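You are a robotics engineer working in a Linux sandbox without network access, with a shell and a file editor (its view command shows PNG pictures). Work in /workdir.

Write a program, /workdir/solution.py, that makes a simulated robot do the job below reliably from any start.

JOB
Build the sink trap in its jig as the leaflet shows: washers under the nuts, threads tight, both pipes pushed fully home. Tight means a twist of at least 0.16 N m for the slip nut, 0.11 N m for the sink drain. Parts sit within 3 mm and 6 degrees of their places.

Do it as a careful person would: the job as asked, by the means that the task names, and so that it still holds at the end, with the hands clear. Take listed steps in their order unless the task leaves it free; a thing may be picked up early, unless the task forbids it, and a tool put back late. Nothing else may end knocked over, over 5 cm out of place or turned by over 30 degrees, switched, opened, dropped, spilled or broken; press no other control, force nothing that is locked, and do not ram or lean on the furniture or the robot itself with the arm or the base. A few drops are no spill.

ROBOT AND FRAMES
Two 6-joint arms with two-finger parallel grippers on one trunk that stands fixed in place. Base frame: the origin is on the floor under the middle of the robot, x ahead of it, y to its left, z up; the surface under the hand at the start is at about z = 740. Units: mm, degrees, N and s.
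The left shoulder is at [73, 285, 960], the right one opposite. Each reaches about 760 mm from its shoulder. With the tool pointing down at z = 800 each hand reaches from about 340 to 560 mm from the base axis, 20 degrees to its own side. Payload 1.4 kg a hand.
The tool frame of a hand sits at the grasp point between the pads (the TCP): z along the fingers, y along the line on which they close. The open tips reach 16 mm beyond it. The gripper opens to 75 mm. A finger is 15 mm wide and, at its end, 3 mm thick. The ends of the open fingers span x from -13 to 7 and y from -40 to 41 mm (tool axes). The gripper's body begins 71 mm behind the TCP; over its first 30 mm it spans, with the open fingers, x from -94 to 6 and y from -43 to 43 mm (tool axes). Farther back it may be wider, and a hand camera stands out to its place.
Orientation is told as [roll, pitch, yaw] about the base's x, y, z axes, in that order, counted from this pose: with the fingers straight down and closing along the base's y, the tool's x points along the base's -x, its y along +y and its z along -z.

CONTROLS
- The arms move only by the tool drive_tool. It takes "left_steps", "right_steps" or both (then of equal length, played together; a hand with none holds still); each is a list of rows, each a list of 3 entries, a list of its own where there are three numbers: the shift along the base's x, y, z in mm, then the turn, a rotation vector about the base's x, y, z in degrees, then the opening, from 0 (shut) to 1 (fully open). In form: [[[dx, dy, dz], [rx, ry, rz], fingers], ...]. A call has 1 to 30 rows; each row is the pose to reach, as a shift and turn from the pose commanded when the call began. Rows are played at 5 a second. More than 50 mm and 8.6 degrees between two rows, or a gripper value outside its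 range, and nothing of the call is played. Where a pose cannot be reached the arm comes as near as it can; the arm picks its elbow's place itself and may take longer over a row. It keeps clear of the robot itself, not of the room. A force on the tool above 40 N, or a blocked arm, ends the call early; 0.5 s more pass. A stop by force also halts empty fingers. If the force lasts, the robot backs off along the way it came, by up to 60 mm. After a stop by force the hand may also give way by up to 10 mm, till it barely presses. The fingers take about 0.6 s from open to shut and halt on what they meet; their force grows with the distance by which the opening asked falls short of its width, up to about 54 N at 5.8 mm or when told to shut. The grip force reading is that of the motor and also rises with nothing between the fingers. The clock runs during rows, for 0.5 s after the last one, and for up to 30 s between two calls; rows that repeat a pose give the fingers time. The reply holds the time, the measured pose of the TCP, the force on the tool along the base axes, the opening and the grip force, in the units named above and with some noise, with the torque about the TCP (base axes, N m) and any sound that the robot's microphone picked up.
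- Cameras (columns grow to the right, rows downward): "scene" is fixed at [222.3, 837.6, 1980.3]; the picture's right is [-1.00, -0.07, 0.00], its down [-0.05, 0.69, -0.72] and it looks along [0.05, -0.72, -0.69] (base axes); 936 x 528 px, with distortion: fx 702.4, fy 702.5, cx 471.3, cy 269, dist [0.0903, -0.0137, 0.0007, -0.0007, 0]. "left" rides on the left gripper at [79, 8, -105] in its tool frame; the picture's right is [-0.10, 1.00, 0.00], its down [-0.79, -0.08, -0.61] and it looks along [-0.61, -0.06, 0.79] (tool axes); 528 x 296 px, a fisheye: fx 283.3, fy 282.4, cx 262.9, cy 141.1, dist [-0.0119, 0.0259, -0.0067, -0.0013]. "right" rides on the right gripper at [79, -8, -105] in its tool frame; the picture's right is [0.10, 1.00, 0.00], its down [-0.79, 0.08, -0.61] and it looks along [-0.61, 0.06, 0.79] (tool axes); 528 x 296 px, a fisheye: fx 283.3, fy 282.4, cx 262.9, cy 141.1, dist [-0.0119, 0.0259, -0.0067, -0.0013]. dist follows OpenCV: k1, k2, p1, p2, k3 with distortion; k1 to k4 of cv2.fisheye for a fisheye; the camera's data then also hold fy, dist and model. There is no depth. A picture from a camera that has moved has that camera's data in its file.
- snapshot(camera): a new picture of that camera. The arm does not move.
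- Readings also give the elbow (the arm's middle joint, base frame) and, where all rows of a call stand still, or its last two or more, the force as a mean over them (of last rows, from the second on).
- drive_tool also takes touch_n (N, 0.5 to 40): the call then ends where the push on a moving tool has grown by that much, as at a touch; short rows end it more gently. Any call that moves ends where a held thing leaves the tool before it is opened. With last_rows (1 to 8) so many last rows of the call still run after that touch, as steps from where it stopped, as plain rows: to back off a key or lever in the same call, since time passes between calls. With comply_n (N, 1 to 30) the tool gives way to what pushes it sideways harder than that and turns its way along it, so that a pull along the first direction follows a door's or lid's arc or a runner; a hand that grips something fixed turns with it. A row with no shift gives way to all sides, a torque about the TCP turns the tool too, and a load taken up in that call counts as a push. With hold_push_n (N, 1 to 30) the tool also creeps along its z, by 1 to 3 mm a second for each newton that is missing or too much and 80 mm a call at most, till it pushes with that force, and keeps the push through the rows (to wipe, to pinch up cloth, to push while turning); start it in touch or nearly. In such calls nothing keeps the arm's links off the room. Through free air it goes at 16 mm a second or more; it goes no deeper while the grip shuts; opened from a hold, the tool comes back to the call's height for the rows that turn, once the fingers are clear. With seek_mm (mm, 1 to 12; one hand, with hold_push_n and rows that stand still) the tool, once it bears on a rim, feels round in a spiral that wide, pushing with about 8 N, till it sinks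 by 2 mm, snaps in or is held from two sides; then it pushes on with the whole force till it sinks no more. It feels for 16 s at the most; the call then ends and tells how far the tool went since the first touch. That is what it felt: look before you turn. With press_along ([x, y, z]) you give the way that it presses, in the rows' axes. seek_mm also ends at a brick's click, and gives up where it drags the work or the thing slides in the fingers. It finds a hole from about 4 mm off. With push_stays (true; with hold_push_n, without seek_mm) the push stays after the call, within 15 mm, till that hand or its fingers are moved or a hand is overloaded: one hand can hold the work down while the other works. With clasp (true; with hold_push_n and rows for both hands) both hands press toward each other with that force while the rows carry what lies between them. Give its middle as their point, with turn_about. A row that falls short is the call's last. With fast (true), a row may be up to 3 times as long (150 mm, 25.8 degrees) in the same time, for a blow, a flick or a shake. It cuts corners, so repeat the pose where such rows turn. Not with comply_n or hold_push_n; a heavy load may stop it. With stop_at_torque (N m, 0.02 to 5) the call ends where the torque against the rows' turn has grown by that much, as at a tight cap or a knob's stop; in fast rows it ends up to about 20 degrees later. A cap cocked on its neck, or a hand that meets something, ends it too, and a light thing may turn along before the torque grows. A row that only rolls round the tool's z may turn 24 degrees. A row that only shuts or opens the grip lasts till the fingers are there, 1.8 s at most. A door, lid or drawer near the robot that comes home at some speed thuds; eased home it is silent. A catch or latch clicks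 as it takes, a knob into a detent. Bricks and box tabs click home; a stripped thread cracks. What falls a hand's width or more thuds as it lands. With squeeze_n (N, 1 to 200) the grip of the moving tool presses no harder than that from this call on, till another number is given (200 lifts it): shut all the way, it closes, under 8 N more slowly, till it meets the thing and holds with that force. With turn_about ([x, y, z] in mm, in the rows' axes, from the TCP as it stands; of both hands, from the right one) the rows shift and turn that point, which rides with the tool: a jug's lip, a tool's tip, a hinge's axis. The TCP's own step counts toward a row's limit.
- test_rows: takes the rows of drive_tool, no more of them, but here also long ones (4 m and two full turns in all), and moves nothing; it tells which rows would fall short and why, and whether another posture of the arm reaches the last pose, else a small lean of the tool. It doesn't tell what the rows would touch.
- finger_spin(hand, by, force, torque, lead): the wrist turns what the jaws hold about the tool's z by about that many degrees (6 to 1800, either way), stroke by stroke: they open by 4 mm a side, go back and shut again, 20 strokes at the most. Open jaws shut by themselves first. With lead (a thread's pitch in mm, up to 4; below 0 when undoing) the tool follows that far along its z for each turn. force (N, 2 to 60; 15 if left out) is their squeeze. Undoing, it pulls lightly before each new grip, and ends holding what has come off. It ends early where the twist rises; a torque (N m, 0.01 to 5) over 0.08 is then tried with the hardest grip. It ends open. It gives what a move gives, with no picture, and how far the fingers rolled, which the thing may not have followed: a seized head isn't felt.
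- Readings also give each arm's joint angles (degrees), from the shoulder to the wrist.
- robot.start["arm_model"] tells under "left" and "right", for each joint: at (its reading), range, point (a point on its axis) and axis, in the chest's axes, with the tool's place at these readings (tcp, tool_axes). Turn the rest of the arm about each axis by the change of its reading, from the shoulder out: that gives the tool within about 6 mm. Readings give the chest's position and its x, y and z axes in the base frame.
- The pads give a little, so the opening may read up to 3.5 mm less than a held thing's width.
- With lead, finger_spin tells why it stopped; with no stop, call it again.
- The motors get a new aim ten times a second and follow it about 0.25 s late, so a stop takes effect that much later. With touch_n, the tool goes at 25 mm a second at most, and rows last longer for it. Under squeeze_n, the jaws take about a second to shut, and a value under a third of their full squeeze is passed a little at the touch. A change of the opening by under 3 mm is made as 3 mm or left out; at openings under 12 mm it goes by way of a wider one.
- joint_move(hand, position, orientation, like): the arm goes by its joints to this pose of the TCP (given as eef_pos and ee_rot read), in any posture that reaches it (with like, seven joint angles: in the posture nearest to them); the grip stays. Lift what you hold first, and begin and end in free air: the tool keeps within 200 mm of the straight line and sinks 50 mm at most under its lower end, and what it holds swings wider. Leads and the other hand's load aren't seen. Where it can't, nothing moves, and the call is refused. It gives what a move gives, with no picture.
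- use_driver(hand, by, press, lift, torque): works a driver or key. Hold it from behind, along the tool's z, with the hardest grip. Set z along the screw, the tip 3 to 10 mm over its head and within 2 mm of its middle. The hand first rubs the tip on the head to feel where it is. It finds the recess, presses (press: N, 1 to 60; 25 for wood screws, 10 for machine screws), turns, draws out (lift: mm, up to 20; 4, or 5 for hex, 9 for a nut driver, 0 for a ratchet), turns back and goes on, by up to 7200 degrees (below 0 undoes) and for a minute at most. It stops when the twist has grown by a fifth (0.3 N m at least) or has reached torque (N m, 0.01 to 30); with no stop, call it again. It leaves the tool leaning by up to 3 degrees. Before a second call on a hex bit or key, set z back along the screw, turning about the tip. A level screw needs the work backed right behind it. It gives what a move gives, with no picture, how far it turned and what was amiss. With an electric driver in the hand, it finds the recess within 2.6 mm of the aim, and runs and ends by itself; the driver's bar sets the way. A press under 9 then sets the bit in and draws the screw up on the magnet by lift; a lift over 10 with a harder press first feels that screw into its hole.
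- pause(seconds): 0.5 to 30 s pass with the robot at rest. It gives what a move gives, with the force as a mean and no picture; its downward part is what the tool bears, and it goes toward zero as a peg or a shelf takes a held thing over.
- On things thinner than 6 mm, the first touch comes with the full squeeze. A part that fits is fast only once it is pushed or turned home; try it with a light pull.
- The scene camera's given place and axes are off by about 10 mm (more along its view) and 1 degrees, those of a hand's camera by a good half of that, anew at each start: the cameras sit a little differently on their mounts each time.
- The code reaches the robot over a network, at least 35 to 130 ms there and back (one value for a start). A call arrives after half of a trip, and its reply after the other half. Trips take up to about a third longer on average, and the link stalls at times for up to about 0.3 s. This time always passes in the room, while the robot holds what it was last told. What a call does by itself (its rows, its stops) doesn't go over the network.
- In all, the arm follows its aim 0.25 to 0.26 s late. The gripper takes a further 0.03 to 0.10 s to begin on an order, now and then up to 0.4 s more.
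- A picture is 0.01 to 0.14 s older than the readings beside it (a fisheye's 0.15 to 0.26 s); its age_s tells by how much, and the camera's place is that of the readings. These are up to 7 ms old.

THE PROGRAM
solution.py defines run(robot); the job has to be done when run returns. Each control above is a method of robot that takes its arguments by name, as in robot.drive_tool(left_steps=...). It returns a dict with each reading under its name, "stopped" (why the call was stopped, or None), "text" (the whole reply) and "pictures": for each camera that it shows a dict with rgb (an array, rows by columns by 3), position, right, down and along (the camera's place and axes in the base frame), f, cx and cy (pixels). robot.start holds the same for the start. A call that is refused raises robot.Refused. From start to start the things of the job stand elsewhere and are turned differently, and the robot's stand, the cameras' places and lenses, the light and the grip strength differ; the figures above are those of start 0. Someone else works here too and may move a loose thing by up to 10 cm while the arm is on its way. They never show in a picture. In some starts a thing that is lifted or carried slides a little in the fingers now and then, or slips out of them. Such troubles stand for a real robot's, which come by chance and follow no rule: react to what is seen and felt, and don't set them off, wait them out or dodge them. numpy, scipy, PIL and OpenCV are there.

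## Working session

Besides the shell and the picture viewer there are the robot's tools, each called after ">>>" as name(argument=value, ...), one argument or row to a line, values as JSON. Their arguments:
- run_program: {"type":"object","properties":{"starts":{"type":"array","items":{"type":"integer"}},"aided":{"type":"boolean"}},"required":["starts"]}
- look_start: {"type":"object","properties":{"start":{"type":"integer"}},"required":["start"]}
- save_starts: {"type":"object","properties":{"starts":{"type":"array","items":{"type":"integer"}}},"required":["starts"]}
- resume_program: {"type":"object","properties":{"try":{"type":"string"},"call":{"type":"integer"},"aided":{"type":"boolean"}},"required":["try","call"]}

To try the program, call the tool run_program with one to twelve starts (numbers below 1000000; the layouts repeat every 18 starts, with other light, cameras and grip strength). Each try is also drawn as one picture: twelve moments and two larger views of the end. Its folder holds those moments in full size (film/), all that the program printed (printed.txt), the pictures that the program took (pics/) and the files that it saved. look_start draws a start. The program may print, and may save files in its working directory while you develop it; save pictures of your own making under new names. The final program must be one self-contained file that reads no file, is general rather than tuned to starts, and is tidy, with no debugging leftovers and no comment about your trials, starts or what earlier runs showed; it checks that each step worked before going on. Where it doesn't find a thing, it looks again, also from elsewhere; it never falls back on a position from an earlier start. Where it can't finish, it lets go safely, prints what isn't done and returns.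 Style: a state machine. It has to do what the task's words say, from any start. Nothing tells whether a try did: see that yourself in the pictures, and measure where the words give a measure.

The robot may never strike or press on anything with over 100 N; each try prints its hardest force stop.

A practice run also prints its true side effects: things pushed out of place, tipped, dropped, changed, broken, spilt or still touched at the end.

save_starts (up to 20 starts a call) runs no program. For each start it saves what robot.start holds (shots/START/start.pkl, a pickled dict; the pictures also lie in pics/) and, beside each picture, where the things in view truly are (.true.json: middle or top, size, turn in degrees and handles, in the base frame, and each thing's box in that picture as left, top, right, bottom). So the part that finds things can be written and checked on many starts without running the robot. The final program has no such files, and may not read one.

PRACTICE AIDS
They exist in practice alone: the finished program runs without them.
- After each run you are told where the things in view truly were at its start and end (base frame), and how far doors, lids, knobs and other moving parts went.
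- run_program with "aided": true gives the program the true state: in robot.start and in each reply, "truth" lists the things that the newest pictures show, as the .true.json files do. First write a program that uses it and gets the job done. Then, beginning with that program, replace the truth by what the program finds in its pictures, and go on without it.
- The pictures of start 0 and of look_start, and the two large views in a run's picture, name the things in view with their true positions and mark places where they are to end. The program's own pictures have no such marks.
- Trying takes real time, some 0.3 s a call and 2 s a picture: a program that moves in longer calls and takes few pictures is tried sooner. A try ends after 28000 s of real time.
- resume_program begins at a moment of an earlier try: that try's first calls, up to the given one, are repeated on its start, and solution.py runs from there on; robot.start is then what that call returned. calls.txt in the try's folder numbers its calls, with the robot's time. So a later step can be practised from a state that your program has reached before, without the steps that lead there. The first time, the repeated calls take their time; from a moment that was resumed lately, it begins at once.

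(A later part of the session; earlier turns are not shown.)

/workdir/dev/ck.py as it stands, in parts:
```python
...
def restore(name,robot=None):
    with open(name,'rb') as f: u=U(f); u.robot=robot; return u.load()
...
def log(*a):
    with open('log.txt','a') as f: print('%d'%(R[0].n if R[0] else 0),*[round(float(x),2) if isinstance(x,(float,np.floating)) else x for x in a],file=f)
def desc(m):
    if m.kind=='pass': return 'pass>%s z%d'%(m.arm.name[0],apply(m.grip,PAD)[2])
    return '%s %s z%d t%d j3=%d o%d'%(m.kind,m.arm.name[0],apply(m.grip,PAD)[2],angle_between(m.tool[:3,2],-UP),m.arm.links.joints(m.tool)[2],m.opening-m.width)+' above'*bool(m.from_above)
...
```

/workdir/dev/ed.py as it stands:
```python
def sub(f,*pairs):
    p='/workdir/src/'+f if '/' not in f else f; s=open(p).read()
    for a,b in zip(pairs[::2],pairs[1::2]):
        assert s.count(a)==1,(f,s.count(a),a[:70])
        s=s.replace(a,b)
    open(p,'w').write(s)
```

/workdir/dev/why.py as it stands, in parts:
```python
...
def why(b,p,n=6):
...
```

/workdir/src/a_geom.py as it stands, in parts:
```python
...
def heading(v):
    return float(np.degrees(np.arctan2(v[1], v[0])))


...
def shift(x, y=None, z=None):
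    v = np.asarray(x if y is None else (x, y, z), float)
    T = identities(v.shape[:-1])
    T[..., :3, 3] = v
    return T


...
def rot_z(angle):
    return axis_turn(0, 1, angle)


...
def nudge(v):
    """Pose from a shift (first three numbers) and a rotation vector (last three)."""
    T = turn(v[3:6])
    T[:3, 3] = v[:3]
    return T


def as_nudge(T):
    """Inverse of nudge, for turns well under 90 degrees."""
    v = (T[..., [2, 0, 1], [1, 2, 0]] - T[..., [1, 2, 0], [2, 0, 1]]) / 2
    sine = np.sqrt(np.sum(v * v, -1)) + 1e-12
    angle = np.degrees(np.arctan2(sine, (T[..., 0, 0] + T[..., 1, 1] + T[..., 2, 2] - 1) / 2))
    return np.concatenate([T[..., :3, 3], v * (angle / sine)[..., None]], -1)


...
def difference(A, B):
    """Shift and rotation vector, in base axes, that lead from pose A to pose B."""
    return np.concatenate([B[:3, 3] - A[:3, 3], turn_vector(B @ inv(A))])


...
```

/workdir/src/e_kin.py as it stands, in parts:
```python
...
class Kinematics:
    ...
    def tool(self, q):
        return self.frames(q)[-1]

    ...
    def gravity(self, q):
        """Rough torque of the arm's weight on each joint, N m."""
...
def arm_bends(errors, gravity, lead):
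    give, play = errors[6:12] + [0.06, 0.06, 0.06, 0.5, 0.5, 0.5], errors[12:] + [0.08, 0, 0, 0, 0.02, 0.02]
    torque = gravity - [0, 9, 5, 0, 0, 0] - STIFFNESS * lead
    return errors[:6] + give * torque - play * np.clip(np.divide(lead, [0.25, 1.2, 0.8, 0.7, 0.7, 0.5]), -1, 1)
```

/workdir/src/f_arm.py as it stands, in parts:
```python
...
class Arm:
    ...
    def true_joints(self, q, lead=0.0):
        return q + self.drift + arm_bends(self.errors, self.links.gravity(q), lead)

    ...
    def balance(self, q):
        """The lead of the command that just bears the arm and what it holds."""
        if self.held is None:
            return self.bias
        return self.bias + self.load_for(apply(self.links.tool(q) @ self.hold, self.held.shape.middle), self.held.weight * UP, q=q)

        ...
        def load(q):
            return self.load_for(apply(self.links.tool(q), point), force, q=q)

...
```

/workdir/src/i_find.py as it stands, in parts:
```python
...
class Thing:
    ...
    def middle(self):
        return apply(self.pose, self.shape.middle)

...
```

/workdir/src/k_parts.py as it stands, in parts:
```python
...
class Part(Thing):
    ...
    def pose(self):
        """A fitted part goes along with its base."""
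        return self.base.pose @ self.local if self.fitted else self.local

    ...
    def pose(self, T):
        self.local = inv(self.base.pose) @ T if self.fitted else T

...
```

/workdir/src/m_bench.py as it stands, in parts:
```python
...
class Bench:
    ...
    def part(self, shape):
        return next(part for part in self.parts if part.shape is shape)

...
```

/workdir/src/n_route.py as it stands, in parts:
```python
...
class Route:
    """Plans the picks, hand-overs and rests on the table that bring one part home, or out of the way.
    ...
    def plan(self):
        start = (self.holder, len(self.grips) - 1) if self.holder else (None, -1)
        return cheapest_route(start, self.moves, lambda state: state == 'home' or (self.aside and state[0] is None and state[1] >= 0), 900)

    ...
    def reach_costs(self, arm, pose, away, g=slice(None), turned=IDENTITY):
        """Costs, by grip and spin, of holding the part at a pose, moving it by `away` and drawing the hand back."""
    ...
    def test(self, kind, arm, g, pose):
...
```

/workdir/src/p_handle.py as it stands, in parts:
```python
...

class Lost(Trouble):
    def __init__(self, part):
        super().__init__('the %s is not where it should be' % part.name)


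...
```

```bash
cd /workdir; cat src/h_calibrate.py src/e_kin.py; cd dev; cat > cal1.py <<'E'
from ck import *
import json
np.set_printoptions(suppress=True,linewidth=200,precision=1)
for d in sorted(glob.glob('/workdir/runs/065_start*')):
    s=int(d.split('start')[1]); f=glob.glob(d+'/ck_*_foresee.pkl')[0]; job,_=restore(f); b=job.bench
    T=json.load(open(glob.glob(f'/workdir/shots/{s%18}/**/*scene.true.json',recursive=True)[0])); T=T if isinstance(T,list) else T['things']
    j=[t for t in T if 'jig' in t['name']][0]
    print(s,'jig',b.jig.pose[:2,3]-np.array(j['centre'][:2]),'%.1f'%((heading(b.jig.pose[:3,0])-j['yaw']+90)%180-90),end=' ')
    for a in b.arms:
        q=np.array([0,20,90,50,90,0.]); U,V=a.links.tool(q),a.links.tool(a.true_joints(q,a.balance(q)))
        print(a.name[0],difference(U,V)[:3],a.true_joints(q,a.balance(q))-q,end=' ')
    print()
E
python cal1.py
```

```text
# ---------------------------------------------------------------- colours and calibration

HUES = np.array([(-0.24, -0.13), (0.0, 0.0), (0.24, -0.42), (0.33, -0.24), (-0.3, 0.28), (0.7, -0.1)], np.float32)


def colours(picture):
    """Each pixel's colour class, with the grey gripper as the white balance."""
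    light = np.log(cv2.GaussianBlur(picture.rgb.astype(np.float32), (0, 0), 0.8) + 4)
    hue = np.dstack([light[..., 0] - light[..., 1], light[..., 2] - light[..., 1]])
    hue -= np.median(hue[picture.whole & ~picture.free], 0)
    kind = np.argmin(np.sum((hue[:, :, None] - HUES) ** 2, -1), -1).astype(np.uint8)
    table = light[..., 1][(kind == TABLE) & picture.free]
    light = light[..., 1] - np.median(table if len(table) > 500 else light[..., 1])
    timber = (kind == WOOD) | (kind == BROWN)
    kind[timber] = np.where(light[timber] - 0.8 * (hue[..., 1][timber] + 0.33) > -0.15, WOOD, BROWN)
    kind[~picture.free] = UNKNOWN
    return kind


def seat_camera(arm, pictures):
    """Find how the camera sits on the hand from the edges of the open fingers, in the mean of several pictures."""
    mean = copy.copy(pictures[0])
    mean.rgb, mean.free = np.mean([p.rgb for p in pictures], 0), mean.whole
    nominal, fingers, found = nominal_seat(arm.side), finger_shape(arm.side, mean.opening), []
    spread = np.array([4, 4, 7, 0.35, 0.35, 0.35])
    for depth in (-14, -7, 0, 7, 14):
        start = inv(nominal @ shift(0, 0, depth))
        outline = Outline(mean, fingers, start)
        x = np.append(apply(inv(nominal), (0, 0, -10)) - apply(slid(outline, start, 32)[0], (0, 0, -10)), np.zeros(3))
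        for stages in ((8, 5, 3), (2, 2)):
            outline = Outline(mean, fingers, inv(nominal @ nudge(x)))
            x, _ = fit(lambda x: [inv(nominal @ nudge(x))], [outline], spread, stages, x)
        found.append((outline.support(inv(nominal @ nudge(x))), nominal @ nudge(x)))
    support, arm.seat = max(found, key=lambda pair: pair[0])
    return support


class Sighting:
    """The jig's pose in one picture, with the weight that each direction of it deserves."""
    ARM_NOISE = np.array([0.5, 0.5, 0.5, 0.12, 0.12, 0.12])

    def __init__(self, picture, T, information):
        self.arm, self.q, self.lead, self.T = picture.arm, picture.q, picture.lead, T
        self.gravity = self.arm.links.gravity(self.q)
        chain = np.stack([1e3 * as_nudge(inv(T) @ nudge(1e-3 * e) @ T) for e in np.eye(6)], 1)
        covariance = 2 * np.linalg.inv(information) + chain @ np.diag(self.ARM_NOISE ** 2) @ chain.T
        self.weights = np.linalg.cholesky(np.linalg.inv(covariance)).T


def sight_jig(picture, guesses, others=()):
    """Fit the jig from each guess of its pose in the camera's frame. Returns the best support and its sighting."""
    best = 0.0, None
    for T, stages in guesses:
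        for reaches in stages:
            outline = Outline(picture, JIG, T, others)
            x, information = fit(lambda x: [T @ nudge(x)], [outline], [20, 20, 20, 5, 5, 5], reaches)
            T = T @ nudge(x)
        support = outline.support(T) * min(1.0, outline.count / 120)
        if support > best[0]:
            best = support, Sighting(picture, T, information)
    return best


def search_jig(picture):
    """Look for the jig round the largest brown patch that lies on the table."""
    kind = colours(picture)
    count, labels, stats, _ = cv2.connectedComponentsWithStats((kind == BROWN).astype(np.uint8))
    for label in 1 + np.argsort(-stats[1:, cv2.CC_STAT_AREA])[:2]:
        patch = labels == label
        border = (cv2.dilate(patch.astype(np.uint8), np.ones((15, 15), np.uint8)) > 0) & ~patch
        if patch.sum() < 700 or np.mean(kind[border] == TABLE) < 0.25 or np.mean(picture.free[border]) < 0.75:
            continue
        middle = np.median(picture.on_level(np.argwhere(patch)[:, ::-1], TABLE_Z + 25), 0) - 25 * UP
        trials = []
        for yaw in heading(middle) - 90 + np.arange(-72, 73, 9):
            T = inv(picture.pose) @ shift(middle) @ rot_z(yaw)
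            outline = Outline(picture, JIG, T, spacing=5)
            if outline.count > 30:
                T = slid(outline, T, 24)[0]
                trials.append((outline.match_at(T, np.zeros((1, 2)))[0], T))
        trials.sort(key=lambda pair: -pair[0])
        return sight_jig(picture, [(T, ((10, 8, 6), (5, 3, 2))) for _, T in trials[:3]])
    return 0.0, None


def calibrate(arms, sightings, jig):
    """Fit both arms' errors and the jig's pose to all sightings of the jig. Returns the jig's pose."""
    groups = [[s for s in sightings if s.arm is arm] for arm in arms]
    stacks = [[np.array([getattr(s, key) for s in group]) for key in ('q', 'gravity', 'lead', 'T', 'weights')] for group in groups]
    level = shift(jig[0, 3], jig[1, 3], TABLE_Z) @ rot_z(heading(jig[:3, 0]))

    def misses(x):
        pose, rows = level @ shift(x[:3]) @ rot_z(x[3]), [x[:4] / [200, 200, 0.4, 30]]
        for arm, errors, (q, gravity, lead, T, weights) in zip(arms, x[4:].reshape(2, -1), stacks):
            rows.append(errors / ARM_ERROR_SPREAD)
            if len(q):
                camera = arm.links.tool(q + arm_bends(errors, gravity, lead)) @ arm.seat
                miss = (weights @ as_nudge(inv(camera @ T) @ pose)[..., None])[..., 0]
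                rows.append((miss / (1 + np.sum(miss ** 2, 1, keepdims=True) / 40) ** 0.25).ravel())
        return np.concatenate(rows)

    x = least_squares(misses, np.concatenate([np.zeros(4)] + [arm.errors for arm in arms]), method='lm',
                      x_scale=np.concatenate([[5, 5, 0.4, 1], ARM_ERROR_SPREAD, ARM_ERROR_SPREAD]), ftol=1e-4).x
    for arm, errors in zip(arms, x[4:].reshape(2, -1)):
        arm.errors = errors
    return level @ shift(x[:3]) @ rot_z(x[3])


# ---------------------------------------------------------------- arm kinematics

TOOL_DOWN = np.diag([-1.0, 1.0, -1.0, 1.0])
JOINT_LOW = np.array([-148.0, -88.0, 22.0, -88.0, 3.0, -118.0])
JOINT_HIGH = np.array([173.0, 118.0, 175.0, 88.0, 177.0, 118.0])
WRIST_TO_TCP = np.array([44.0, 0.0, 166.3])
UPPER_ARM, FOREARM, WRIST_LINK = 264.0, np.array([-60.0, 0.0, 245.0]), 74.0
STIFFNESS = np.radians([80.0, 80.0, 80.0, 10.0, 10.0, 10.0])  # N m per degree


class Kinematics:
    """One arm's links. side is +1 for the right arm and -1 for its mirror image, the left one."""

    def __init__(self, side):
        self.side = side
        self.base = np.array([60.0, -300.0 * side, 960.0])

    def frames(self, q):
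        s, q = self.side, np.moveaxis(np.asarray(q, float), -1, 0)
        F = [shift(self.base) @ rot_z(s * q[0])]
        for link in (shift(20, 0, 0) @ rot_y(q[1]), shift(0, 0, UPPER_ARM) @ rot_y(q[2]), shift(FOREARM) @ rot_y(q[3]),
                     shift(0, 0, WRIST_LINK) @ rot_x(s * (q[4] - 90)), rot_z(s * q[5]), shift(WRIST_TO_TCP)):
            F.append(F[-1] @ link)
        return F

    def tool(self, q):
        return self.frames(q)[-1]

    def axes(self, F):
        signs = (self.side, 1, 1, 1, self.side, self.side)
        return [sign * f[..., :3, column] for f, sign, column in zip(F, signs, (2, 1, 1, 1, 0, 2))]

    def jacobian(self, q, point):
        """Shift of a point that rides with the tool (mm) and turn of the tool (degrees) for each degree of each joint."""
        F = self.frames(q)
        axes = np.array(self.axes(F))
        return np.hstack([np.radians(np.cross(axes, point - np.array([f[:3, 3] for f in F[:6]]))), axes]).T

    def gravity(self, q):
        """Rough torque of the arm's weight on each joint, N m."""
        F = self.frames(q)
        masses = ((1, 1.3, (0, 0, 132, 1)), (2, 1.0, (-50, 0, 130, 1)), (3, 0.45, (0, 0, 55, 1)), (5, 1.0, (10, 0, 60, 1)))
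        middles = [(k, mass, F[k] @ middle) for k, mass, middle in masses]
        torques = []
        for j, axis in enumerate(self.axes(F)):
            moment = sum(mass * (middle - F[j][..., 3]) for k, mass, middle in middles if k >= j)
            torques.append(9.81e-3 * (axis[..., 1] * moment[..., 0] - axis[..., 0] * moment[..., 1]))
        return np.stack(torques, -1)

    def joints(self, T):
        """Joint angles for tool poses; a pose too far away gives a stretched elbow, beyond its range."""
        s = self.side
        wrist = T[..., :3, 3] - T[..., :3, :3] @ WRIST_TO_TCP - self.base
        azimuth = np.degrees(np.arctan2(wrist[..., 1], wrist[..., 0]))
        M = rot_z(-azimuth) @ T
        sway = np.degrees(np.arcsin(np.clip(-M[..., 1, 2], -1, 1)))
        pitch = (np.degrees(np.arctan2(M[..., 0, 2], M[..., 2, 2])) + 60) % 360 - 60
        roll = np.degrees(np.arctan2(M[..., 1, 0], M[..., 1, 1]))
        r = np.hypot(wrist[..., 0], wrist[..., 1]) - 20 - WRIST_LINK * np.sin(np.radians(pitch))
        z = wrist[..., 2] - WRIST_LINK * np.cos(np.radians(pitch))
        a, b = UPPER_ARM, norm(FOREARM)
        cosine = (r * r + z * z - a * a - b * b) / (2 * a * b)
        bend = np.arccos(np.clip(cosine, -1, 1))
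        shoulder = np.degrees(np.arctan2(r, z) - np.arctan2(b * np.sin(bend), a + b * np.cos(bend)))
        elbow = np.degrees(bend + np.arctan2(-FOREARM[0], FOREARM[2])) - 100 * np.maximum(cosine - 1, 0)
        return np.stack([s * azimuth, shoulder, elbow, pitch - shoulder - elbow, 90 + s * sway, s * roll], -1)

    def nearest(self, T, point, low, high):
        """Joint angles within limits for a pose. If need be the tool turns about a point; None if that does not do."""
        q, weights = self.joints(T), np.repeat([1.0, 0.4], 3)
        if np.all((low <= q) & (q <= high)):
            return q
        for _ in range(5):
            q = np.clip(q, low, high)
            here = self.tool(q) @ shift(point)
            miss = weights * difference(here, T @ shift(point))
            q = q + np.linalg.lstsq(weights[:, None] * self.jacobian(q, here[:3, 3]) * ((low < q) & (q < high)), miss, rcond=1e-3)[0]
        return np.clip(q, low, high) if norm(miss) < 7 else None


def joint_margin(q):
    return np.minimum(q - JOINT_LOW, JOINT_HIGH - q).min(-1)


# How an arm truly stands differs from its readings by joint offsets, by the give of its gears under the
# motors' torque, and by their play.
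ARM_ERROR_SPREAD = np.array([2.5] * 6 + [0.02, 0.03, 0.04, 0.3, 0.3, 0.2] + [0.08, 0.02, 0.02, 0.05, 0.06, 0.06])


def arm_bends(errors, gravity, lead):
    give, play = errors[6:12] + [0.06, 0.06, 0.06, 0.5, 0.5, 0.5], errors[12:] + [0.08, 0, 0, 0, 0.02, 0.02]
    torque = gravity - [0, 9, 5, 0, 0, 0] - STIFFNESS * lead
    return errors[:6] + give * torque - play * np.clip(np.divide(lead, [0.25, 1.2, 0.8, 0.7, 0.7, 0.5]), -1, 1)Traceback (most recent call last):
  File "/workdir/dev/cal1.py", line 7, in <module>
    j=[t for t in T if 'jig' in t['name']][0]
      ~~~~~~~~~~~~~~~~~~~~~~~~~~~~~~~~~~~~^^^
IndexError: list index out of range
```

```bash
cd /workdir/dev; cat > cal1.py <<'E'
from ck import *
import json
np.set_printoptions(suppress=True,linewidth=200,precision=1)
for d in sorted(glob.glob('/workdir/runs/065_start*')):
    s=int(d.split('start')[1]); f=glob.glob(d+'/ck_*_foresee.pkl')[0]; job,_=restore(f); b=job.bench
    w=next(l.split() for l in open(d+'/log.txt') if 'EXAMINED trap bend' in l); c=np.array(w[-5:-3],float); yaw=float(w[-2][1:])
    print(s,'jig',b.jig.pose[:2,3]-c,'%.1f'%((heading(b.jig.pose[:3,0])-yaw+90)%180-90),end=' ')
    for a in b.arms:
        q=np.array([0,20,90,50,90,0.]); U,V=a.links.tool(q),a.links.tool(a.true_joints(q,a.balance(q)))
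        print(a.name[0],difference(U,V)[:3],a.true_joints(q,a.balance(q))-q,end=' ')
    print()
E
python cal1.py
```

```text
28 jig [28.9 14.8] 1.6 l [10.5 15.8  1.6] [-1.9  0.2 -0.2 -2.4  1.1  1.3] r [28.8 12.3  8.5] [ 1.4  0.6 -1.5 -5.4 -0.1  1.8] 
29 jig [ 10.1 -22.3] -2.4 l [ 27.4 -13.8   8.8] [ 2.2  1.  -2.2 -4.3  0.6 -1.3] r [  2.6 -21.3   1.4] [-1.9 -0.  -0.1 -0.6  2.1 -2.5] 
30 jig [-3.  -1.7] -0.3 l [1.7 0.  0.6] [ 1.8  0.3 -0.4 -0.   4.1 -1.3] r [-3.8 -4.2 -3. ] [-0.7  0.5 -0.2  1.  -0.8 -2.3] 
31 jig [ 2.4 -5.2] -0.7 l [ 6.9 -0.8 -0.5] [ 0.5  0.6 -0.6 -1.1  0.9 -0.7] r [ 0.3 -5.  -0.7] [-0.3 -0.3  0.6 -0.7  0.8 -0.5] 
35 jig [-14.8   1.9] -0.2 l [-18.4   4.9  -7.8] [-0.4  0.9 -0.1  4.4  0.5 -0.7] r [-13.8   1.6  -5.6] [-0.6 -0.2  1.1  2.1 -0.9  3.5] 
36 jig [-22.5 -19.6] -4.1 l [ 21.9 -24.    4.2] [ 2.8  0.5 -0.7 -4.7 -1.4 -1.4] r [-11.6 -27.7  -5.6] [-3.6 -0.1  1.1  1.3  2.   3.9] 
37 jig [  7.  -17.9] -2.1 l [ 14.4 -12.8   4.9] [ 1.3  0.2 -0.7 -2.7 -0.5  2.6] r [ -5.6 -17.1  -2.4] [-3.2  0.   0.3  0.8 -1.7 -0.2] 
38 jig [ 5.8 -0.5] -0.1 l [5.7 0.2 1.2] [ 0.5  0.  -0.  -1.3  1.6  1.5] r [ 4.3 -2.3  0.1] [-0.4  0.4 -0.4 -0.6 -0.   0.4] 
39 jig [-2.7  1.8] -0.1 l [-5.2  3.3 -2.5] [-0.4 -0.   0.4  0.7  0.5  0.8] r [-4.9  1.2 -2.8] [-0.9  0.4 -0.1  1.3 -1.3  4.2] 
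40 jig [ 12.8 -13.7] -1.8 l [ 17.3 -11.8   4.6] [ 1.5 -0.1 -0.1 -4.1  0.3  2.2] r [ -0.5 -13.8  -2. ] [-2.6  0.4 -0.2  0.3 -1.5  0.2] 
42 jig [2.1 4.6] 0.6 l [-3.5  4.6 -2.4] [-1.   0.4 -0.1  1.  -0.4  1.3] r [ 2.1  2.4 -0.4] [ 0.1  0.1  0.1 -0.6 -0.3  1.5] 
44 jig [-6.1 -0.6] -0.2 l [-5.8  0.6 -1.8] [ 1.   0.5 -0.4  1.8  2.5 -0.8] r [-8.4 -3.7 -4.2] [-1.2  1.1 -0.9  2.9 -1.6 -0.2] 
```

```bash
cd /workdir/dev; cat > cal2.py <<'E'
from ck import *
np.set_printoptions(suppress=True,linewidth=200,precision=1)
D=[]
for d in sorted(glob.glob('/workdir/runs/06[35]_start*')):
    f=glob.glob(d+'/ck_*_foresee.pkl')
    w=next((l.split() for l in open(d+'/log.txt') if 'EXAMINED trap bend' in l),None)
    if not f or not w: continue
    job,_=restore(f[0]); D.append((d[-11:],job.bench,np.array(w[-5:-3],float)+.5*np.sign(np.array(w[-5:-3],float)),float(w[-2][1:])))
def cal(b,sp_off,sp_tool,sp_base,fix=None):
    arms=b.arms; groups=[[s for s in b.sightings if s.arm is a] for a in arms]
    stacks=[[np.array([getattr(s,k) for s in g]) for k in ('q','gravity','lead','T','weights')] for g in groups]
    jig=b.jig.pose; level=shift(jig[0,3],jig[1,3],TABLE_Z)@rot_z(heading(jig[:3,0]))
    SP=np.concatenate([np.broadcast_to(sp_off,6),ARM_ERROR_SPREAD[6:],sp_tool,sp_base])
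    def misses(x,parts=False):
        pose,rows=level@shift(x[:3])@rot_z(x[3]),[x[:4]/[200,200,.4,30]]; data=[]
        if fix is not None: rows.append((pose[:2,3]-fix)/.7)
        for arm,e,(q,g,lead,T,W) in zip(arms,x[4:].reshape(2,-1),stacks):
            rows.append(e); e=e*SP
            if len(q):
                cam=nudge(e[24:30])@arm.links.tool(q+arm_bends(e[:18],g,lead))@nudge(e[18:24])@arm.seat
                m=(W@as_nudge(inv(cam@T)@pose)[...,None])[...,0]
                data.append((m/(1+np.sum(m**2,1,keepdims=True)/40)**.25).ravel())
        return (np.concatenate(data),np.concatenate(rows),pose) if parts else np.concatenate(rows+data)
    r=least_squares(misses,np.zeros(64),method='lm',ftol=1e-5); d,p,pose=misses(r.x,True)
    logdet=np.linalg.slogdet(r.jac.T@r.jac)[1]
    return d@d,p@p,logdet,len(d),pose,r.x[4:].reshape(2,-1)*SP
E0=1e-3; Z=[E0]*6
if __name__=='__main__':
  for name,a in dict(V0=(2.5,Z,Z),tool_shift=(2.5,[15]*3+[E0]*3,Z),base_shift=(2.5,Z,[15]*3+[E0]*3),tool_turn=(2.5,[2]*3+[2.5]*3,Z),turn_only=(.4,[2]*3+[2.5]*3,Z),both=(2.5,[15]*3+[2]*3,[15]*3+[E0]*3)).items():
    rs=[cal(b,*a) for _,b,c,yaw in D]; err=np.array([r[4][:2,3]-c for r,(_,b,c,yaw) in zip(rs,D)])
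    print(name,'data %.0f prior %.0f evidence %.0f n %d'%(np.mean([r[0] for r in rs]),np.mean([r[1] for r in rs]),np.mean([r[0]+r[1]+r[2] for r in rs]),np.mean([r[3] for r in rs])),'jig err rms',np.sqrt((err**2).mean(0)),flush=True)
E
python cal2.py
```

```text
V0 data 119 prior 15 evidence 250 n 120 jig err rms [12.7 11.7]
tool_shift data 103 prior 13 evidence 273 n 120 jig err rms [13.  12.3]
base_shift data 108 prior 14 evidence 254 n 120 jig err rms [10.7  6.6]
tool_turn data 94 prior 13 evidence 268 n 120 jig err rms [12.8 12.3]
turn_only data 112 prior 109 evidence 345 n 120 jig err rms [11.5  9.5]
both data 86 prior 11 evidence 292 n 120 jig err rms [10.8  6.6]
```

```bash
cd /workdir/dev; cat > cal3.py <<'E'
from cal2 import *
for name,a in dict(V0=(2.5,Z,Z),tool_shift=(2.5,[15]*3+[E0]*3,Z),base_shift=(2.5,Z,[20]*3+[E0]*3),tool_turn=(2.5,[2]*3+[2.5]*3,Z)).items():
    rs=[cal(b,*a,fix=c) for _,b,c,yaw in D]
    print(name,'data %.0f prior %.0f evidence %.0f'%(np.mean([r[0] for r in rs]),np.mean([r[1] for r in rs]),np.mean([r[0]+r[1]+r[2] for r in rs])),flush=True)
    if name=='base_shift':
        for r,(n,b,c,yaw) in zip(rs,D):
            print(n,'yaw %.1f'%((heading(r[4][:3,0])-yaw+90)%180-90),end=' ')
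            for arm,e in zip(b.arms,r[5]):
                q=np.array([0,20,90,50,90,0.]); U,V=arm.links.tool(q),arm.links.tool(q+arm_bends(e[:18],arm.links.gravity(q),0))
                print(arm.name[0],'base',e[24:27],'tcp',difference(U,V)[:3]+e[24:27],e[:6],end=' ')
            print()
E
python cal3.py
```

```text
V0 data 229 prior 79 evidence 425
tool_shift data 211 prior 65 evidence 432
base_shift data 108 prior 14 evidence 269
063_start27 yaw -0.1 l base [ 7.5 -1.1 -1.5] tcp [ 0.1  2.4 -3.5] [-0.5  0.5 -0.5  2.  -1.1 -3.8] r base [ 1.9 -5.  -0.7] tcp [-0.2 -0.3 -0.9] [-0.2 -0.2  0.4 -0.2 -1.4  3. ] 
063_start28 yaw -0.3 l base [-10.4   2.1   2. ] tcp [1.9 3.3 2.2] [ 0.1  0.7 -0.6 -2.8  1.1  1.4] r base [-30.    0.4  -4.9] tcp [-3.2 -1.   8.1] [-0.4  0.1 -1.6 -4.8 -0.1  1.8] 
063_start29 yaw -0.8 l base [-24.1   5.9  -1.9] tcp [3.  7.  8.5] [ 0.2  0.8 -2.3 -4.3  0.6 -1.5] r base [-5.2 10.  -0.5] tcp [-2.4 -0.7  1.4] [-0.4 -0.1 -0.1 -0.9  2.1 -2.6] 
063_start30 yaw 0.1 l base [-1.9 -8.3 -1.4] tcp [-2.   0.4 -0.1] [ 0.7 -0.2  0.2 -0.3  4.1 -2. ] r base [ 3.9  1.2 -1.1] tcp [-0.2 -3.1 -3. ] [-0.7  0.4 -0.2  0.9 -0.8 -2.5] 
063_start31 yaw -0.5 l base [-6.5  0.8  6.1] tcp [2.2 4.6 0.4] [-0.1  1.3 -0.3 -2.3  0.8 -1. ] r base [-1.2  4.   0.2] tcp [-1.5 -0.5 -0.1] [-0.2 -0.4  0.7 -1.   0.9 -0.6] 
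063_start32 yaw 0.0 l base [ 1.5 -2.5 -1.2] tcp [-0.6  0.9 -1.4] [-0.2  0.1 -0.1  0.4 -0.3 -3.3] r base [-4.4  0.   1.2] tcp [-0.4 -1.7  0.9] [-0.1  0.1  0.1 -1.4  0.6  0.6] 
063_start33 yaw -0.2 l base [-4.8  0.2 -0.5] tcp [1.4 0.6 1. ] [ 0.1  0.1 -0.2 -1.5  0.2 -0.6] r base [ 1.9  0.  -2.5] tcp [-1.6 -1.  -1.7] [-0.4  0.2 -0.6  1.2 -0.6  0.3] 
063_start34 yaw -0.3 l base [-21.7   3.1   2.4] tcp [-0.3  2.4  6.6] [ 0.3  0.5 -0.7 -4.6  0.4 -0.5] r base [ 0.1  6.7 -1.6] tcp [-2.5 -0.4 -1. ] [-0.1 -0.1 -0.   0.2  1.  -4.4] 
063_start35 yaw 0.5 l base [ 8.5 -4.   1.8] tcp [-7.9  3.9 -7.3] [-0.9  1.3 -0.3  3.7  0.5 -0.5] r base [13.7 -6.8 -1. ] tcp [-0.   0.3 -5.4] [ 0.2 -0.1  0.8  2.  -0.9  3.6] 
063_start36 yaw -1.1 l base [-11.3   6.3  -4.3] tcp [11.3  1.5  4.1] [ 0.3  0.3 -1.2 -4.4 -1.3 -1.2] r base [15.3  4.9 -1.6] tcp [ 4.7 -1.8 -5.7] [-0.6 -0.1  0.9  1.4  2.   4. ] 
063_start41 yaw 0.2 l base [-4.3 -6.3 -1.4] tcp [-0.8  0.6  0.9] [ 0.3  0.  -0.3 -0.7  2.3 -3.1] r base [-8.2  0.3  0.2] tcp [ 0.7 -2.3  2.3] [-0.1  0.4 -0.6 -1.8  0.3 -1.2] 
063_start43 yaw -0.4 l base [12.6  0.8 -2.2] tcp [ 0.2  2.5 -5.2] [ 0.1  0.2  0.   2.7  0.2 -2.1] r base [11.5 -0.1 -6.7] tcp [-5.5 -0.9 -6.4] [-0.3  0.7 -1.6  5.4  0.7  3.8] 
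065_start28 yaw -0.3 l base [-9.7  2.4  1.1] tcp [2.1 2.9 1.7] [ 0.2  0.5 -0.3 -3.   1.1  1.4] r base [-31.2  -0.7  -4.1] tcp [-2.8 -1.4  8.4] [-0.3  0.3 -1.9 -4.9 -0.1  1.9] 
065_start29 yaw -0.8 l base [-24.2   5.6  -2.7] tcp [2.7 6.7 8.5] [ 0.2  0.8 -2.4 -4.2  0.6 -1.5] r base [-5.2 10.2 -0.6] tcp [-2.5 -0.7  1.4] [-0.4 -0.1 -0.1 -0.8  2.1 -2.6] 
065_start30 yaw 0.2 l base [-1.8 -7.3  0.6] tcp [-0.7  0.6  0.6] [ 0.7  0.2 -0.1 -0.3  4.1 -1.8] r base [ 4.6  0.6 -0.7] tcp [ 0.3 -3.3 -3. ] [-0.6  0.4 -0.1  0.8 -0.8 -2.6] 
065_start31 yaw -0.4 l base [-6.2  0.7  4.2] tcp [1.8 4.2 0.4] [-0.1  1.1 -0.4 -2.   0.8 -0.9] r base [-1.4  3.7  0.6] tcp [-1.1 -0.4 -0.3] [-0.2 -0.2  0.6 -1.   0.8 -0.6] 
065_start35 yaw 0.6 l base [ 8.6 -3.7  1.1] tcp [-8.3  3.7 -7.4] [-0.8  1.3 -0.4  4.1  0.6 -0.4] r base [13.5 -7.3 -1.1] tcp [-0.5  0.5 -5.4] [ 0.3 -0.2  0.9  2.  -1.   3.6] 
065_start36 yaw -1.2 l base [-12.3   7.3  -0.1] tcp [11.3  2.2  3.8] [ 0.3  0.7 -0.8 -5.1 -1.2 -1.1] r base [14.5  5.2 -1.9] tcp [ 3.5 -2.  -5.7] [-0.6 -0.2  0.9  1.4  2.   4. ] 
065_start37 yaw -0.3 l base [-15.2   5.6  -2.1] tcp [-0.6  2.9  4.9] [-0.1  0.  -1.  -2.8 -0.5  2.9] r base [3.4 0.5 0.6] tcp [-1.6 -1.5 -2.3] [-1.   0.1  0.4  0.5 -1.7  0.1] 
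065_start38 yaw 0.2 l base [-7.  -2.3  1.8] tcp [-0.8  0.9  1.6] [ 0.1  0.2  0.1 -1.8  1.6  1.4] r base [-4.2 -0.2  0.6] tcp [ 0.3 -1.6  0.5] [-0.2  0.5 -0.4 -1.  -0.   0.3] 
065_start39 yaw -0.0 l base [ 4.6  1.8 -0.2] tcp [ 0.   2.  -2.3] [0.1 0.1 0.2 0.6 0.5 1.2] r base [ 5.9 -4.5 -1.5] tcp [ 0.3 -0.2 -3. ] [-0.4  0.2 -0.1  1.1 -1.3  4.5] 
065_start40 yaw -0.2 l base [-18.7   2.    1.6] tcp [-0.8  1.4  4.8] [-0.   0.1 -0.1 -4.4  0.3  2.3] r base [-0.9  0.1  0.2] tcp [-1.1 -1.2 -1.7] [-0.8  0.5 -0.2 -0.1 -1.5  0.3] 
065_start42 yaw 0.1 l base [ 2.5  0.4 -1.8] tcp [-1.3 -0.2 -2.5] [-0.2  0.2 -0.3  0.9 -0.4  1.5] r base [-3.1 -3.5  1.8] tcp [-0.2 -2.4 -0.1] [-0.1  0.4  0.1 -1.1 -0.3  1.7] 
065_start44 yaw 0.3 l base [ 4.  -4.4 -4.9] tcp [-3.1 -0.  -2.8] [ 0.5 -0.  -0.6  2.2  2.5 -0.9] r base [ 8.8 -3.6 -3.6] tcp [-0.5 -4.1 -4.9] [-0.7  0.7 -1.1  3.  -1.5 -0.2] 
tool_turn data 198 prior 66 evidence 425
```

```bash
cd /workdir; cat dev/why.py; cat src/j_space.py | sed -n 1,141p
```

```text
from plan0 import *
def why(b,p,n=6):
    things=b.things(p)+[TRUNK]; out=[]
    for arm in b.arms:
        tools=p.pose@p.spins@p.grips[:,None]; Q=arm.links.joints(tools); m=joint_margin(Q)
        ok=np.argwhere(m>0); print(arm.name,'reachable',len(ok),'best margin %.1f'%np.nanmax(m))
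        for g,s in ok:
            T=tools[g,s]; each=gaps_to_each(arm_balls(arm,Q[g,s],hand_balls(arm.side,min(p.widths[g]+8,75))),things)
            ml,mb=(joint_margin(arm.links.joints(U)) for U in (shift(30*UP)@T,drawn_back(T)))
            out.append((min(each.min(),m[g,s]),arm.name,'tilt %d z%d'%(angle_between(T[:3,2],-UP),apply(p.grips[g],PAD)[2]),Q[g,s].round(0),'margins %.1f %.1f %.1f'%(m[g,s],ml,mb),'gap %.1f'%each.min(),(['table']+[t.name for t in things])[each.argmin()]))
    for o in sorted(out,key=lambda o:-o[0])[:n]: print('  ',*o[1:])
if __name__=='__main__':
  for s,k in ((9,9),(15,3),(22,5),(15,8)):
    b=load(str(s)).bench; print(s,b.parts[k].name,b.parts[k].middle,'jig',b.jig.pose[:3,3],heading(b.jig.pose[:3,0])); why(b,b.parts[k])


# ---------------------------------------------------------------- keeping clear of things

FAR, ROOMY = 40.0, 22.0
LEVERS = np.radians([650.0, 600.0, 450.0, 260.0, 200.0, 110.0])  # mm that the hand moves for a degree of each joint
LINK_BALLS = {1: [(0, 0, 80, 42), (0, 0, 140, 40), (0, 0, 200, 40), (0, 0, 264, 46)],
              2: [(-45, 0, 55, 40), (-60, 0, 105, 36), (-60, 0, 150, 36), (-60, 0, 195, 36), (-60, 0, 245, 46)],
              3: [(0, 0, 37, 40), (0, 0, 74, 46)]}
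TRUNK = Thing('trunk', Shape([Box((-90, -440, 805), (168, 440, 905)), Box((-110, -65, 890), (20, 65, 1600))], (0, 0, 900), 700, 5.0),
              pose=IDENTITY)


def moved_balls(T, balls):
    balls = np.asarray(balls, float)
    P = apply(T, balls[:, :3])
    return np.concatenate([P, np.broadcast_to(balls[:, 3:], P.shape[:-1] + (1,))], -1)


def load_balls(thing, hold):
    """Balls that cover a thing held at pose `hold` in the tool's frame."""
    P = thing.shape.surface(14.0 if thing.shape.radius > 40 else 10.0)
    return moved_balls(hold, np.hstack([P, np.ones((len(P), 1))]))


def tool_balls(arm, opening=None):
    """Balls, in the tool's frame, that cover the hand and what it holds now."""
    balls = hand_balls(arm.side, arm.opening if opening is None else opening)
    return balls if arm.held is None else np.vstack([balls, load_balls(arm.held, arm.hold)])


def arm_balls(arm, q, on_tool):
    """The balls of the links, then those on the tool, in the base frame, for true joint angles q."""
    F = arm.links.frames(q)
    return np.concatenate([moved_balls(F[k], balls) for k, balls in LINK_BALLS.items()] + [moved_balls(F[-1], on_tool)], -2)


def ball_thing(balls):
    middle = balls[:, :3].mean(0)
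    radius = np.max(np.linalg.norm(balls[:, :3] - middle, axis=1) + balls[:, 3])
    return Thing('arm', Shape([Balls(balls)], middle, radius, 2.0), pose=IDENTITY)


def ball_things(balls):
    """An arm's balls as two obstacles: its links and its hand."""
    return [ball_thing(group) for group in np.split(balls, [sum(map(len, LINK_BALLS.values()))])]


def gaps_to_each(balls, things):
    """The least distance, up to FAR, from each set of balls to the table and to each of the things."""
    P, r = balls[..., :3], balls[..., 3]
    each = [np.min(P[..., 2] - TABLE_Z - r, -1)]
    for thing in things:
        gap, near = np.full(r.shape, FAR), np.linalg.norm(P - thing.middle, axis=-1) - r < thing.shape.radius + FAR
        if near.any():
            gap[near] = thing.distance(P[near]) - r[near]
        each.append(gap.min(-1))
    return np.minimum(each, FAR)


def gaps(balls, things):
    return gaps_to_each(balls, things).min(0)


def ball_gap(some, others):
    some, others = some.reshape(-1, 4), others.reshape(-1, 4)
    return (cdist(some[:, :3], others[:, :3]) - some[:, 3:] - others[:, 3]).min()


def travel(a, b):
    """A measure, in mm, of the way between two sets of joint angles."""
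    return np.linalg.norm((np.asarray(b) - a) * LEVERS, axis=-1)


def cheapest_route(start, moves, is_goal, effort=4000):
    """Best-first search that tests a move only once it looks best. Returns the moves' details, or None.

    moves(state) yields (cost, estimate of the rest, next state, test); test() gives None or (further cost, detail).
    """
    order = itertools.count()
    heap, reached = [(0.0, next(order), 0.0, start, None, [])], set()
    while heap and effort > 0:
        estimate, _, cost, state, test, route = heapq.heappop(heap)
        if state in reached:
            continue
        if test is not None:
            effort -= 1
            result = test()
            if result is not None:
                heapq.heappush(heap, (estimate + result[0], next(order), cost + result[0], state, None, route + [result[1]]))
        elif is_goal(state):
            return route
        else:
            reached.add(state)
            for step, rest, following, test in moves(state):
                heapq.heappush(heap, (cost + step + rest, next(order), cost + step, following, test, route))
    return None


def find_path(arm, start, goal, on_tool, things, room, slope, chance):
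    """Joint angles to pass through from start to goal, keeping `room` from all things.

    From those that are nearer than that at one of the ends, the way has to draw off at least at this slope.
    """
    ends = np.array([start, goal])
    tight = gaps_to_each(arm_balls(arm, ends, on_tool), things) - 1.5
    tools = arm.links.tool(ends)
    backed = [shift(0, 0, up) @ tools @ shift(0, 0, -back) for up, back in ((30, 0), (60, 0), (0, 50), (40, 40), (110, 0), (80, 60), (170, 50))]
    homes = [[q[0], *HOME[1:]] for q in ends] + [[q[0], -25, 90, *q[3:]] for q in ends]
    centres = np.vstack([ends, homes])
    scattered = centres[chance.integers(len(centres), size=60)] + chance.normal(size=(60, 6)) * [15, 15, 15, 20, 20, 30]
    vias = np.vstack([arm.links.joints(np.vstack(backed)), homes, scattered])
    vias = vias[joint_margin(vias) > 3]
    nodes = np.vstack([ends, vias[gaps(arm_balls(arm, vias, on_tool), things) > room]])

    def test(i, j):
        Q = np.linspace(nodes[i], nodes[j], int(travel(nodes[i], nodes[j]) / 12) + 2)
        needed = np.minimum(room, np.min(tight[..., None] + slope * travel(ends[:, None], Q), 1))
        return (0.0, nodes[j]) if np.all(gaps_to_each(arm_balls(arm, Q, on_tool), things) > needed) else None

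    def moves(i):
        for j, (step, rest) in enumerate(zip(travel(nodes[i], nodes), travel(nodes[1], nodes))):
            yield step + 40, rest, j, functools.partial(test, i, j)

    return cheapest_route(0, moves, lambda i: i == 1, 300)


def outward(azimuth, tilt, roll=0.0):
    """Orientation of a tool that leans from straight down toward an azimuth."""
    return rot_z(azimuth) @ rot_y(-np.asarray(tilt, float)) @ TOOL_DOWN @ rot_z(roll)


def viewpoints(arm, target, near, far, dip, chance, count=2500):
    """True joint angles at which the camera sees a target `dip` degrees beyond the fingertips, and their ranges."""
    R = outward(heading(target - arm.links.base) + chance.uniform(-55, 55, count), chance.uniform(-25, 45, count),
                chance.uniform(-45, 45, count))
    ranges = chance.uniform(near, far, count)
    seen = apply(arm.seat @ rot_x(dip), ranges[:, None] * UP)
    Q = arm.links.joints(shift(target) @ R @ shift(-seen))
    usable = joint_margin(Q) > 4
    return Q[usable], ranges[usable]
```

```bash
cd /workdir/dev; cat > w2.py <<'E'
from why import *
np.set_printoptions(suppress=True,linewidth=200,precision=1)
for f in ('065_start28/ck_719_plan','065_start28/ck_128_choose','065_start29/ck_434_plan','065_start29/ck_123_foresee','065_start40/ck_1428_plan'):
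    g=glob.glob('/workdir/runs/'+f+'*') or glob.glob('/workdir/runs/'+f.split('/')[0]+'/ck_*_foresee.pkl')
    job,_=restore(g[0]); b=job.bench; p=b.part(TAILPIECE) if '28/' in f else max(b.parts[3:5],key=lambda p:p.middle[0]) if '29/' in f else job.part
    print(g[0][14:],p.name,p.middle,p.pose[:3,2]); why(b,p,5)
E
python w2.py
```

```text
065_start28/ck_719_plan.pkl tailpiece [ 696.5 -508.8  756. ] [-0.5 -0.8 -0. ]
left reachable 0 best margin -252.1
right reachable 901 best margin 40.5
   right tilt 41 z35 [-20.  81.  30.  34.  67. -78.] margins 7.6 5.2 28.4 gap -1.0 table
   right tilt 46 z35 [-22.  81.  32.  31.  58. -79.] margins 9.8 8.4 28.3 gap -1.2 table
   right tilt 52 z36 [-24.  83.  29.  31.  50. -81.] margins 7.3 6.7 25.1 gap -1.2 table
   right tilt 40 z38 [-21.  72.  56.  12.  90.  99.] margins 19.4 19.4 19.4 gap -2.3 table
   right tilt 40 z37 [-19.  71.  55.  14.  99. 101.] margins 17.5 17.5 16.9 gap -2.5 table
065_start28/ck_123_foresee.pkl tailpiece [ 696.5 -508.8  756. ] [-0.5 -0.8 -0. ]
left reachable 0 best margin -252.1
right reachable 901 best margin 40.5
   right tilt 41 z35 [-20.  81.  30.  34.  67. -78.] margins 7.6 5.2 28.4 gap -1.0 table
   right tilt 46 z35 [-22.  81.  32.  31.  58. -79.] margins 9.8 8.4 28.3 gap -1.2 table
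   right tilt 52 z36 [-24.  83.  29.  31.  50. -81.] margins 7.3 6.7 25.1 gap -1.2 table
   right tilt 40 z38 [-21.  72.  56.  12.  90.  99.] margins 19.4 19.4 19.4 gap -2.3 table
   right tilt 40 z37 [-19.  71.  55.  14.  99. 101.] margins 17.5 17.5 16.9 gap -2.5 tableTraceback (most recent call last):
  File "/workdir/dev/w2.py", line 5, in <module>
    job,_=restore(g[0]); b=job.bench; p=b.part(TAILPIECE) if '28/' in f else max(b.parts[3:5],key=lambda p:p.middle[0]) if '29/' in f else job.part
          ~~~~~~~^^^^^^
  File "/workdir/dev/ck.py", line 17, in restore
    with open(name,'rb') as f: u=U(f); u.robot=robot; return u.load()
                                                             ~~~~~~^^
  File "/workdir/src/p_handle.py", line 7, in __init__
    super().__init__('the %s is not where it should be' % part.name)
                                                          ^^^^^^^^^
AttributeError: 'str' object has no attribute 'name'
```

```bash
cd /workdir/dev; python - <<'E'
from ed import sub
sub('p_handle.py',"""class Lost(Trouble):
    def __init__(self, part):
        super().__init__('the %s is not where it should be' % part.name)
""","""class Lost(Trouble):
    def __str__(self):
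        return 'the %s is not where it should be' % getattr(self.args[0], 'name', self.args[0])
""")
E
cat > w3.py <<'E'
from why import *
np.set_printoptions(suppress=True,linewidth=200,precision=1)
job,_=restore('/workdir/runs/065_start28/ck_719_plan.pkl'); b=job.bench; p=job.part
for slack in (0,2.5,4.5):
    r=Route(b,p,False,slack=slack); arm=b.arms[1]
    costs=r.reach_costs(arm,p.pose,LIFT*UP)[1].min(1); ok=np.flatnonzero(np.isfinite(costs)); good=[]
    for g in ok:
        t=r.test('pick',arm,g,p.pose)
        if t: good.append((g,round(costs[g]),round(t[0]),desc(t[1]),r.homing[arm][g].round()))
    t=time.time(); print(slack,len(ok),good,len(r.rests),r.plan(),time.time()-t)
for f in ('065_start29/ck_434_plan','065_start40/ck_1428_plan'):
    job,_=restore('/workdir/runs/'+f+'.pkl'); b=job.bench; p=job.part; print(f,p.middle); why(b,p,5)
E
python w3.py
```

```text
0 129 [] 65 None 0.850175142288208
2.5 131 [] 65 None 0.9221701622009277
4.5 132 [] 65 None 0.9716000556945801
065_start29/ck_434_plan [730.2  56.3 750. ]
left reachable 202 best margin 41.5
right reachable 33 best margin 16.8
   left tilt 54 z25 [ 23.  88.  22.  16. 105.  11.] margins 0.5 0.8 35.1 gap -1.2 table
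   left tilt 54 z25 [21. 83. 33. 10. 95.  4.] margins 10.6 10.8 39.3 gap -1.2 table
   left tilt 54 z25 [19. 83. 33. 10. 85. -3.] margins 10.6 10.9 39.4 gap -1.2 table
   left tilt 54 z25 [ 17.  88.  23.  16.  75. -11.] margins 0.7 1.1 35.2 gap -1.2 table
   left tilt 57 z24 [ 23.  82.  35.   6. 105.  10.] margins 13.1 13.8 40.1 gap -7.8 table
065_start40/ck_1428_plan [547.3 -67.3 744.9]
left reachable 206 best margin 60.3
right reachable 401 best margin 70.6
   left tilt 52 z16 [ 46.  68.  60.  19. 133.  46.] margins 37.6 37.1 42.0 gap -5.6 wall flange
   right tilt 52 z16 [ 30.  48. 107. -26. 103.  10.] margins 62.0 66.8 58.3 gap -5.6 wall flange
   left tilt 52 z17 [ 46.  68.  60.  19. 133.  46.] margins 37.9 37.5 42.0 gap -5.8 wall flange
   right tilt 52 z17 [ 30.  48. 107. -26. 103.  10.] margins 62.3 67.0 58.3 gap -5.8 wall flange
   right tilt 52 z16 [ 32.  49. 103. -21. 112.  18.] margins 64.9 64.9 62.6 gap -6.0 wall arm
```

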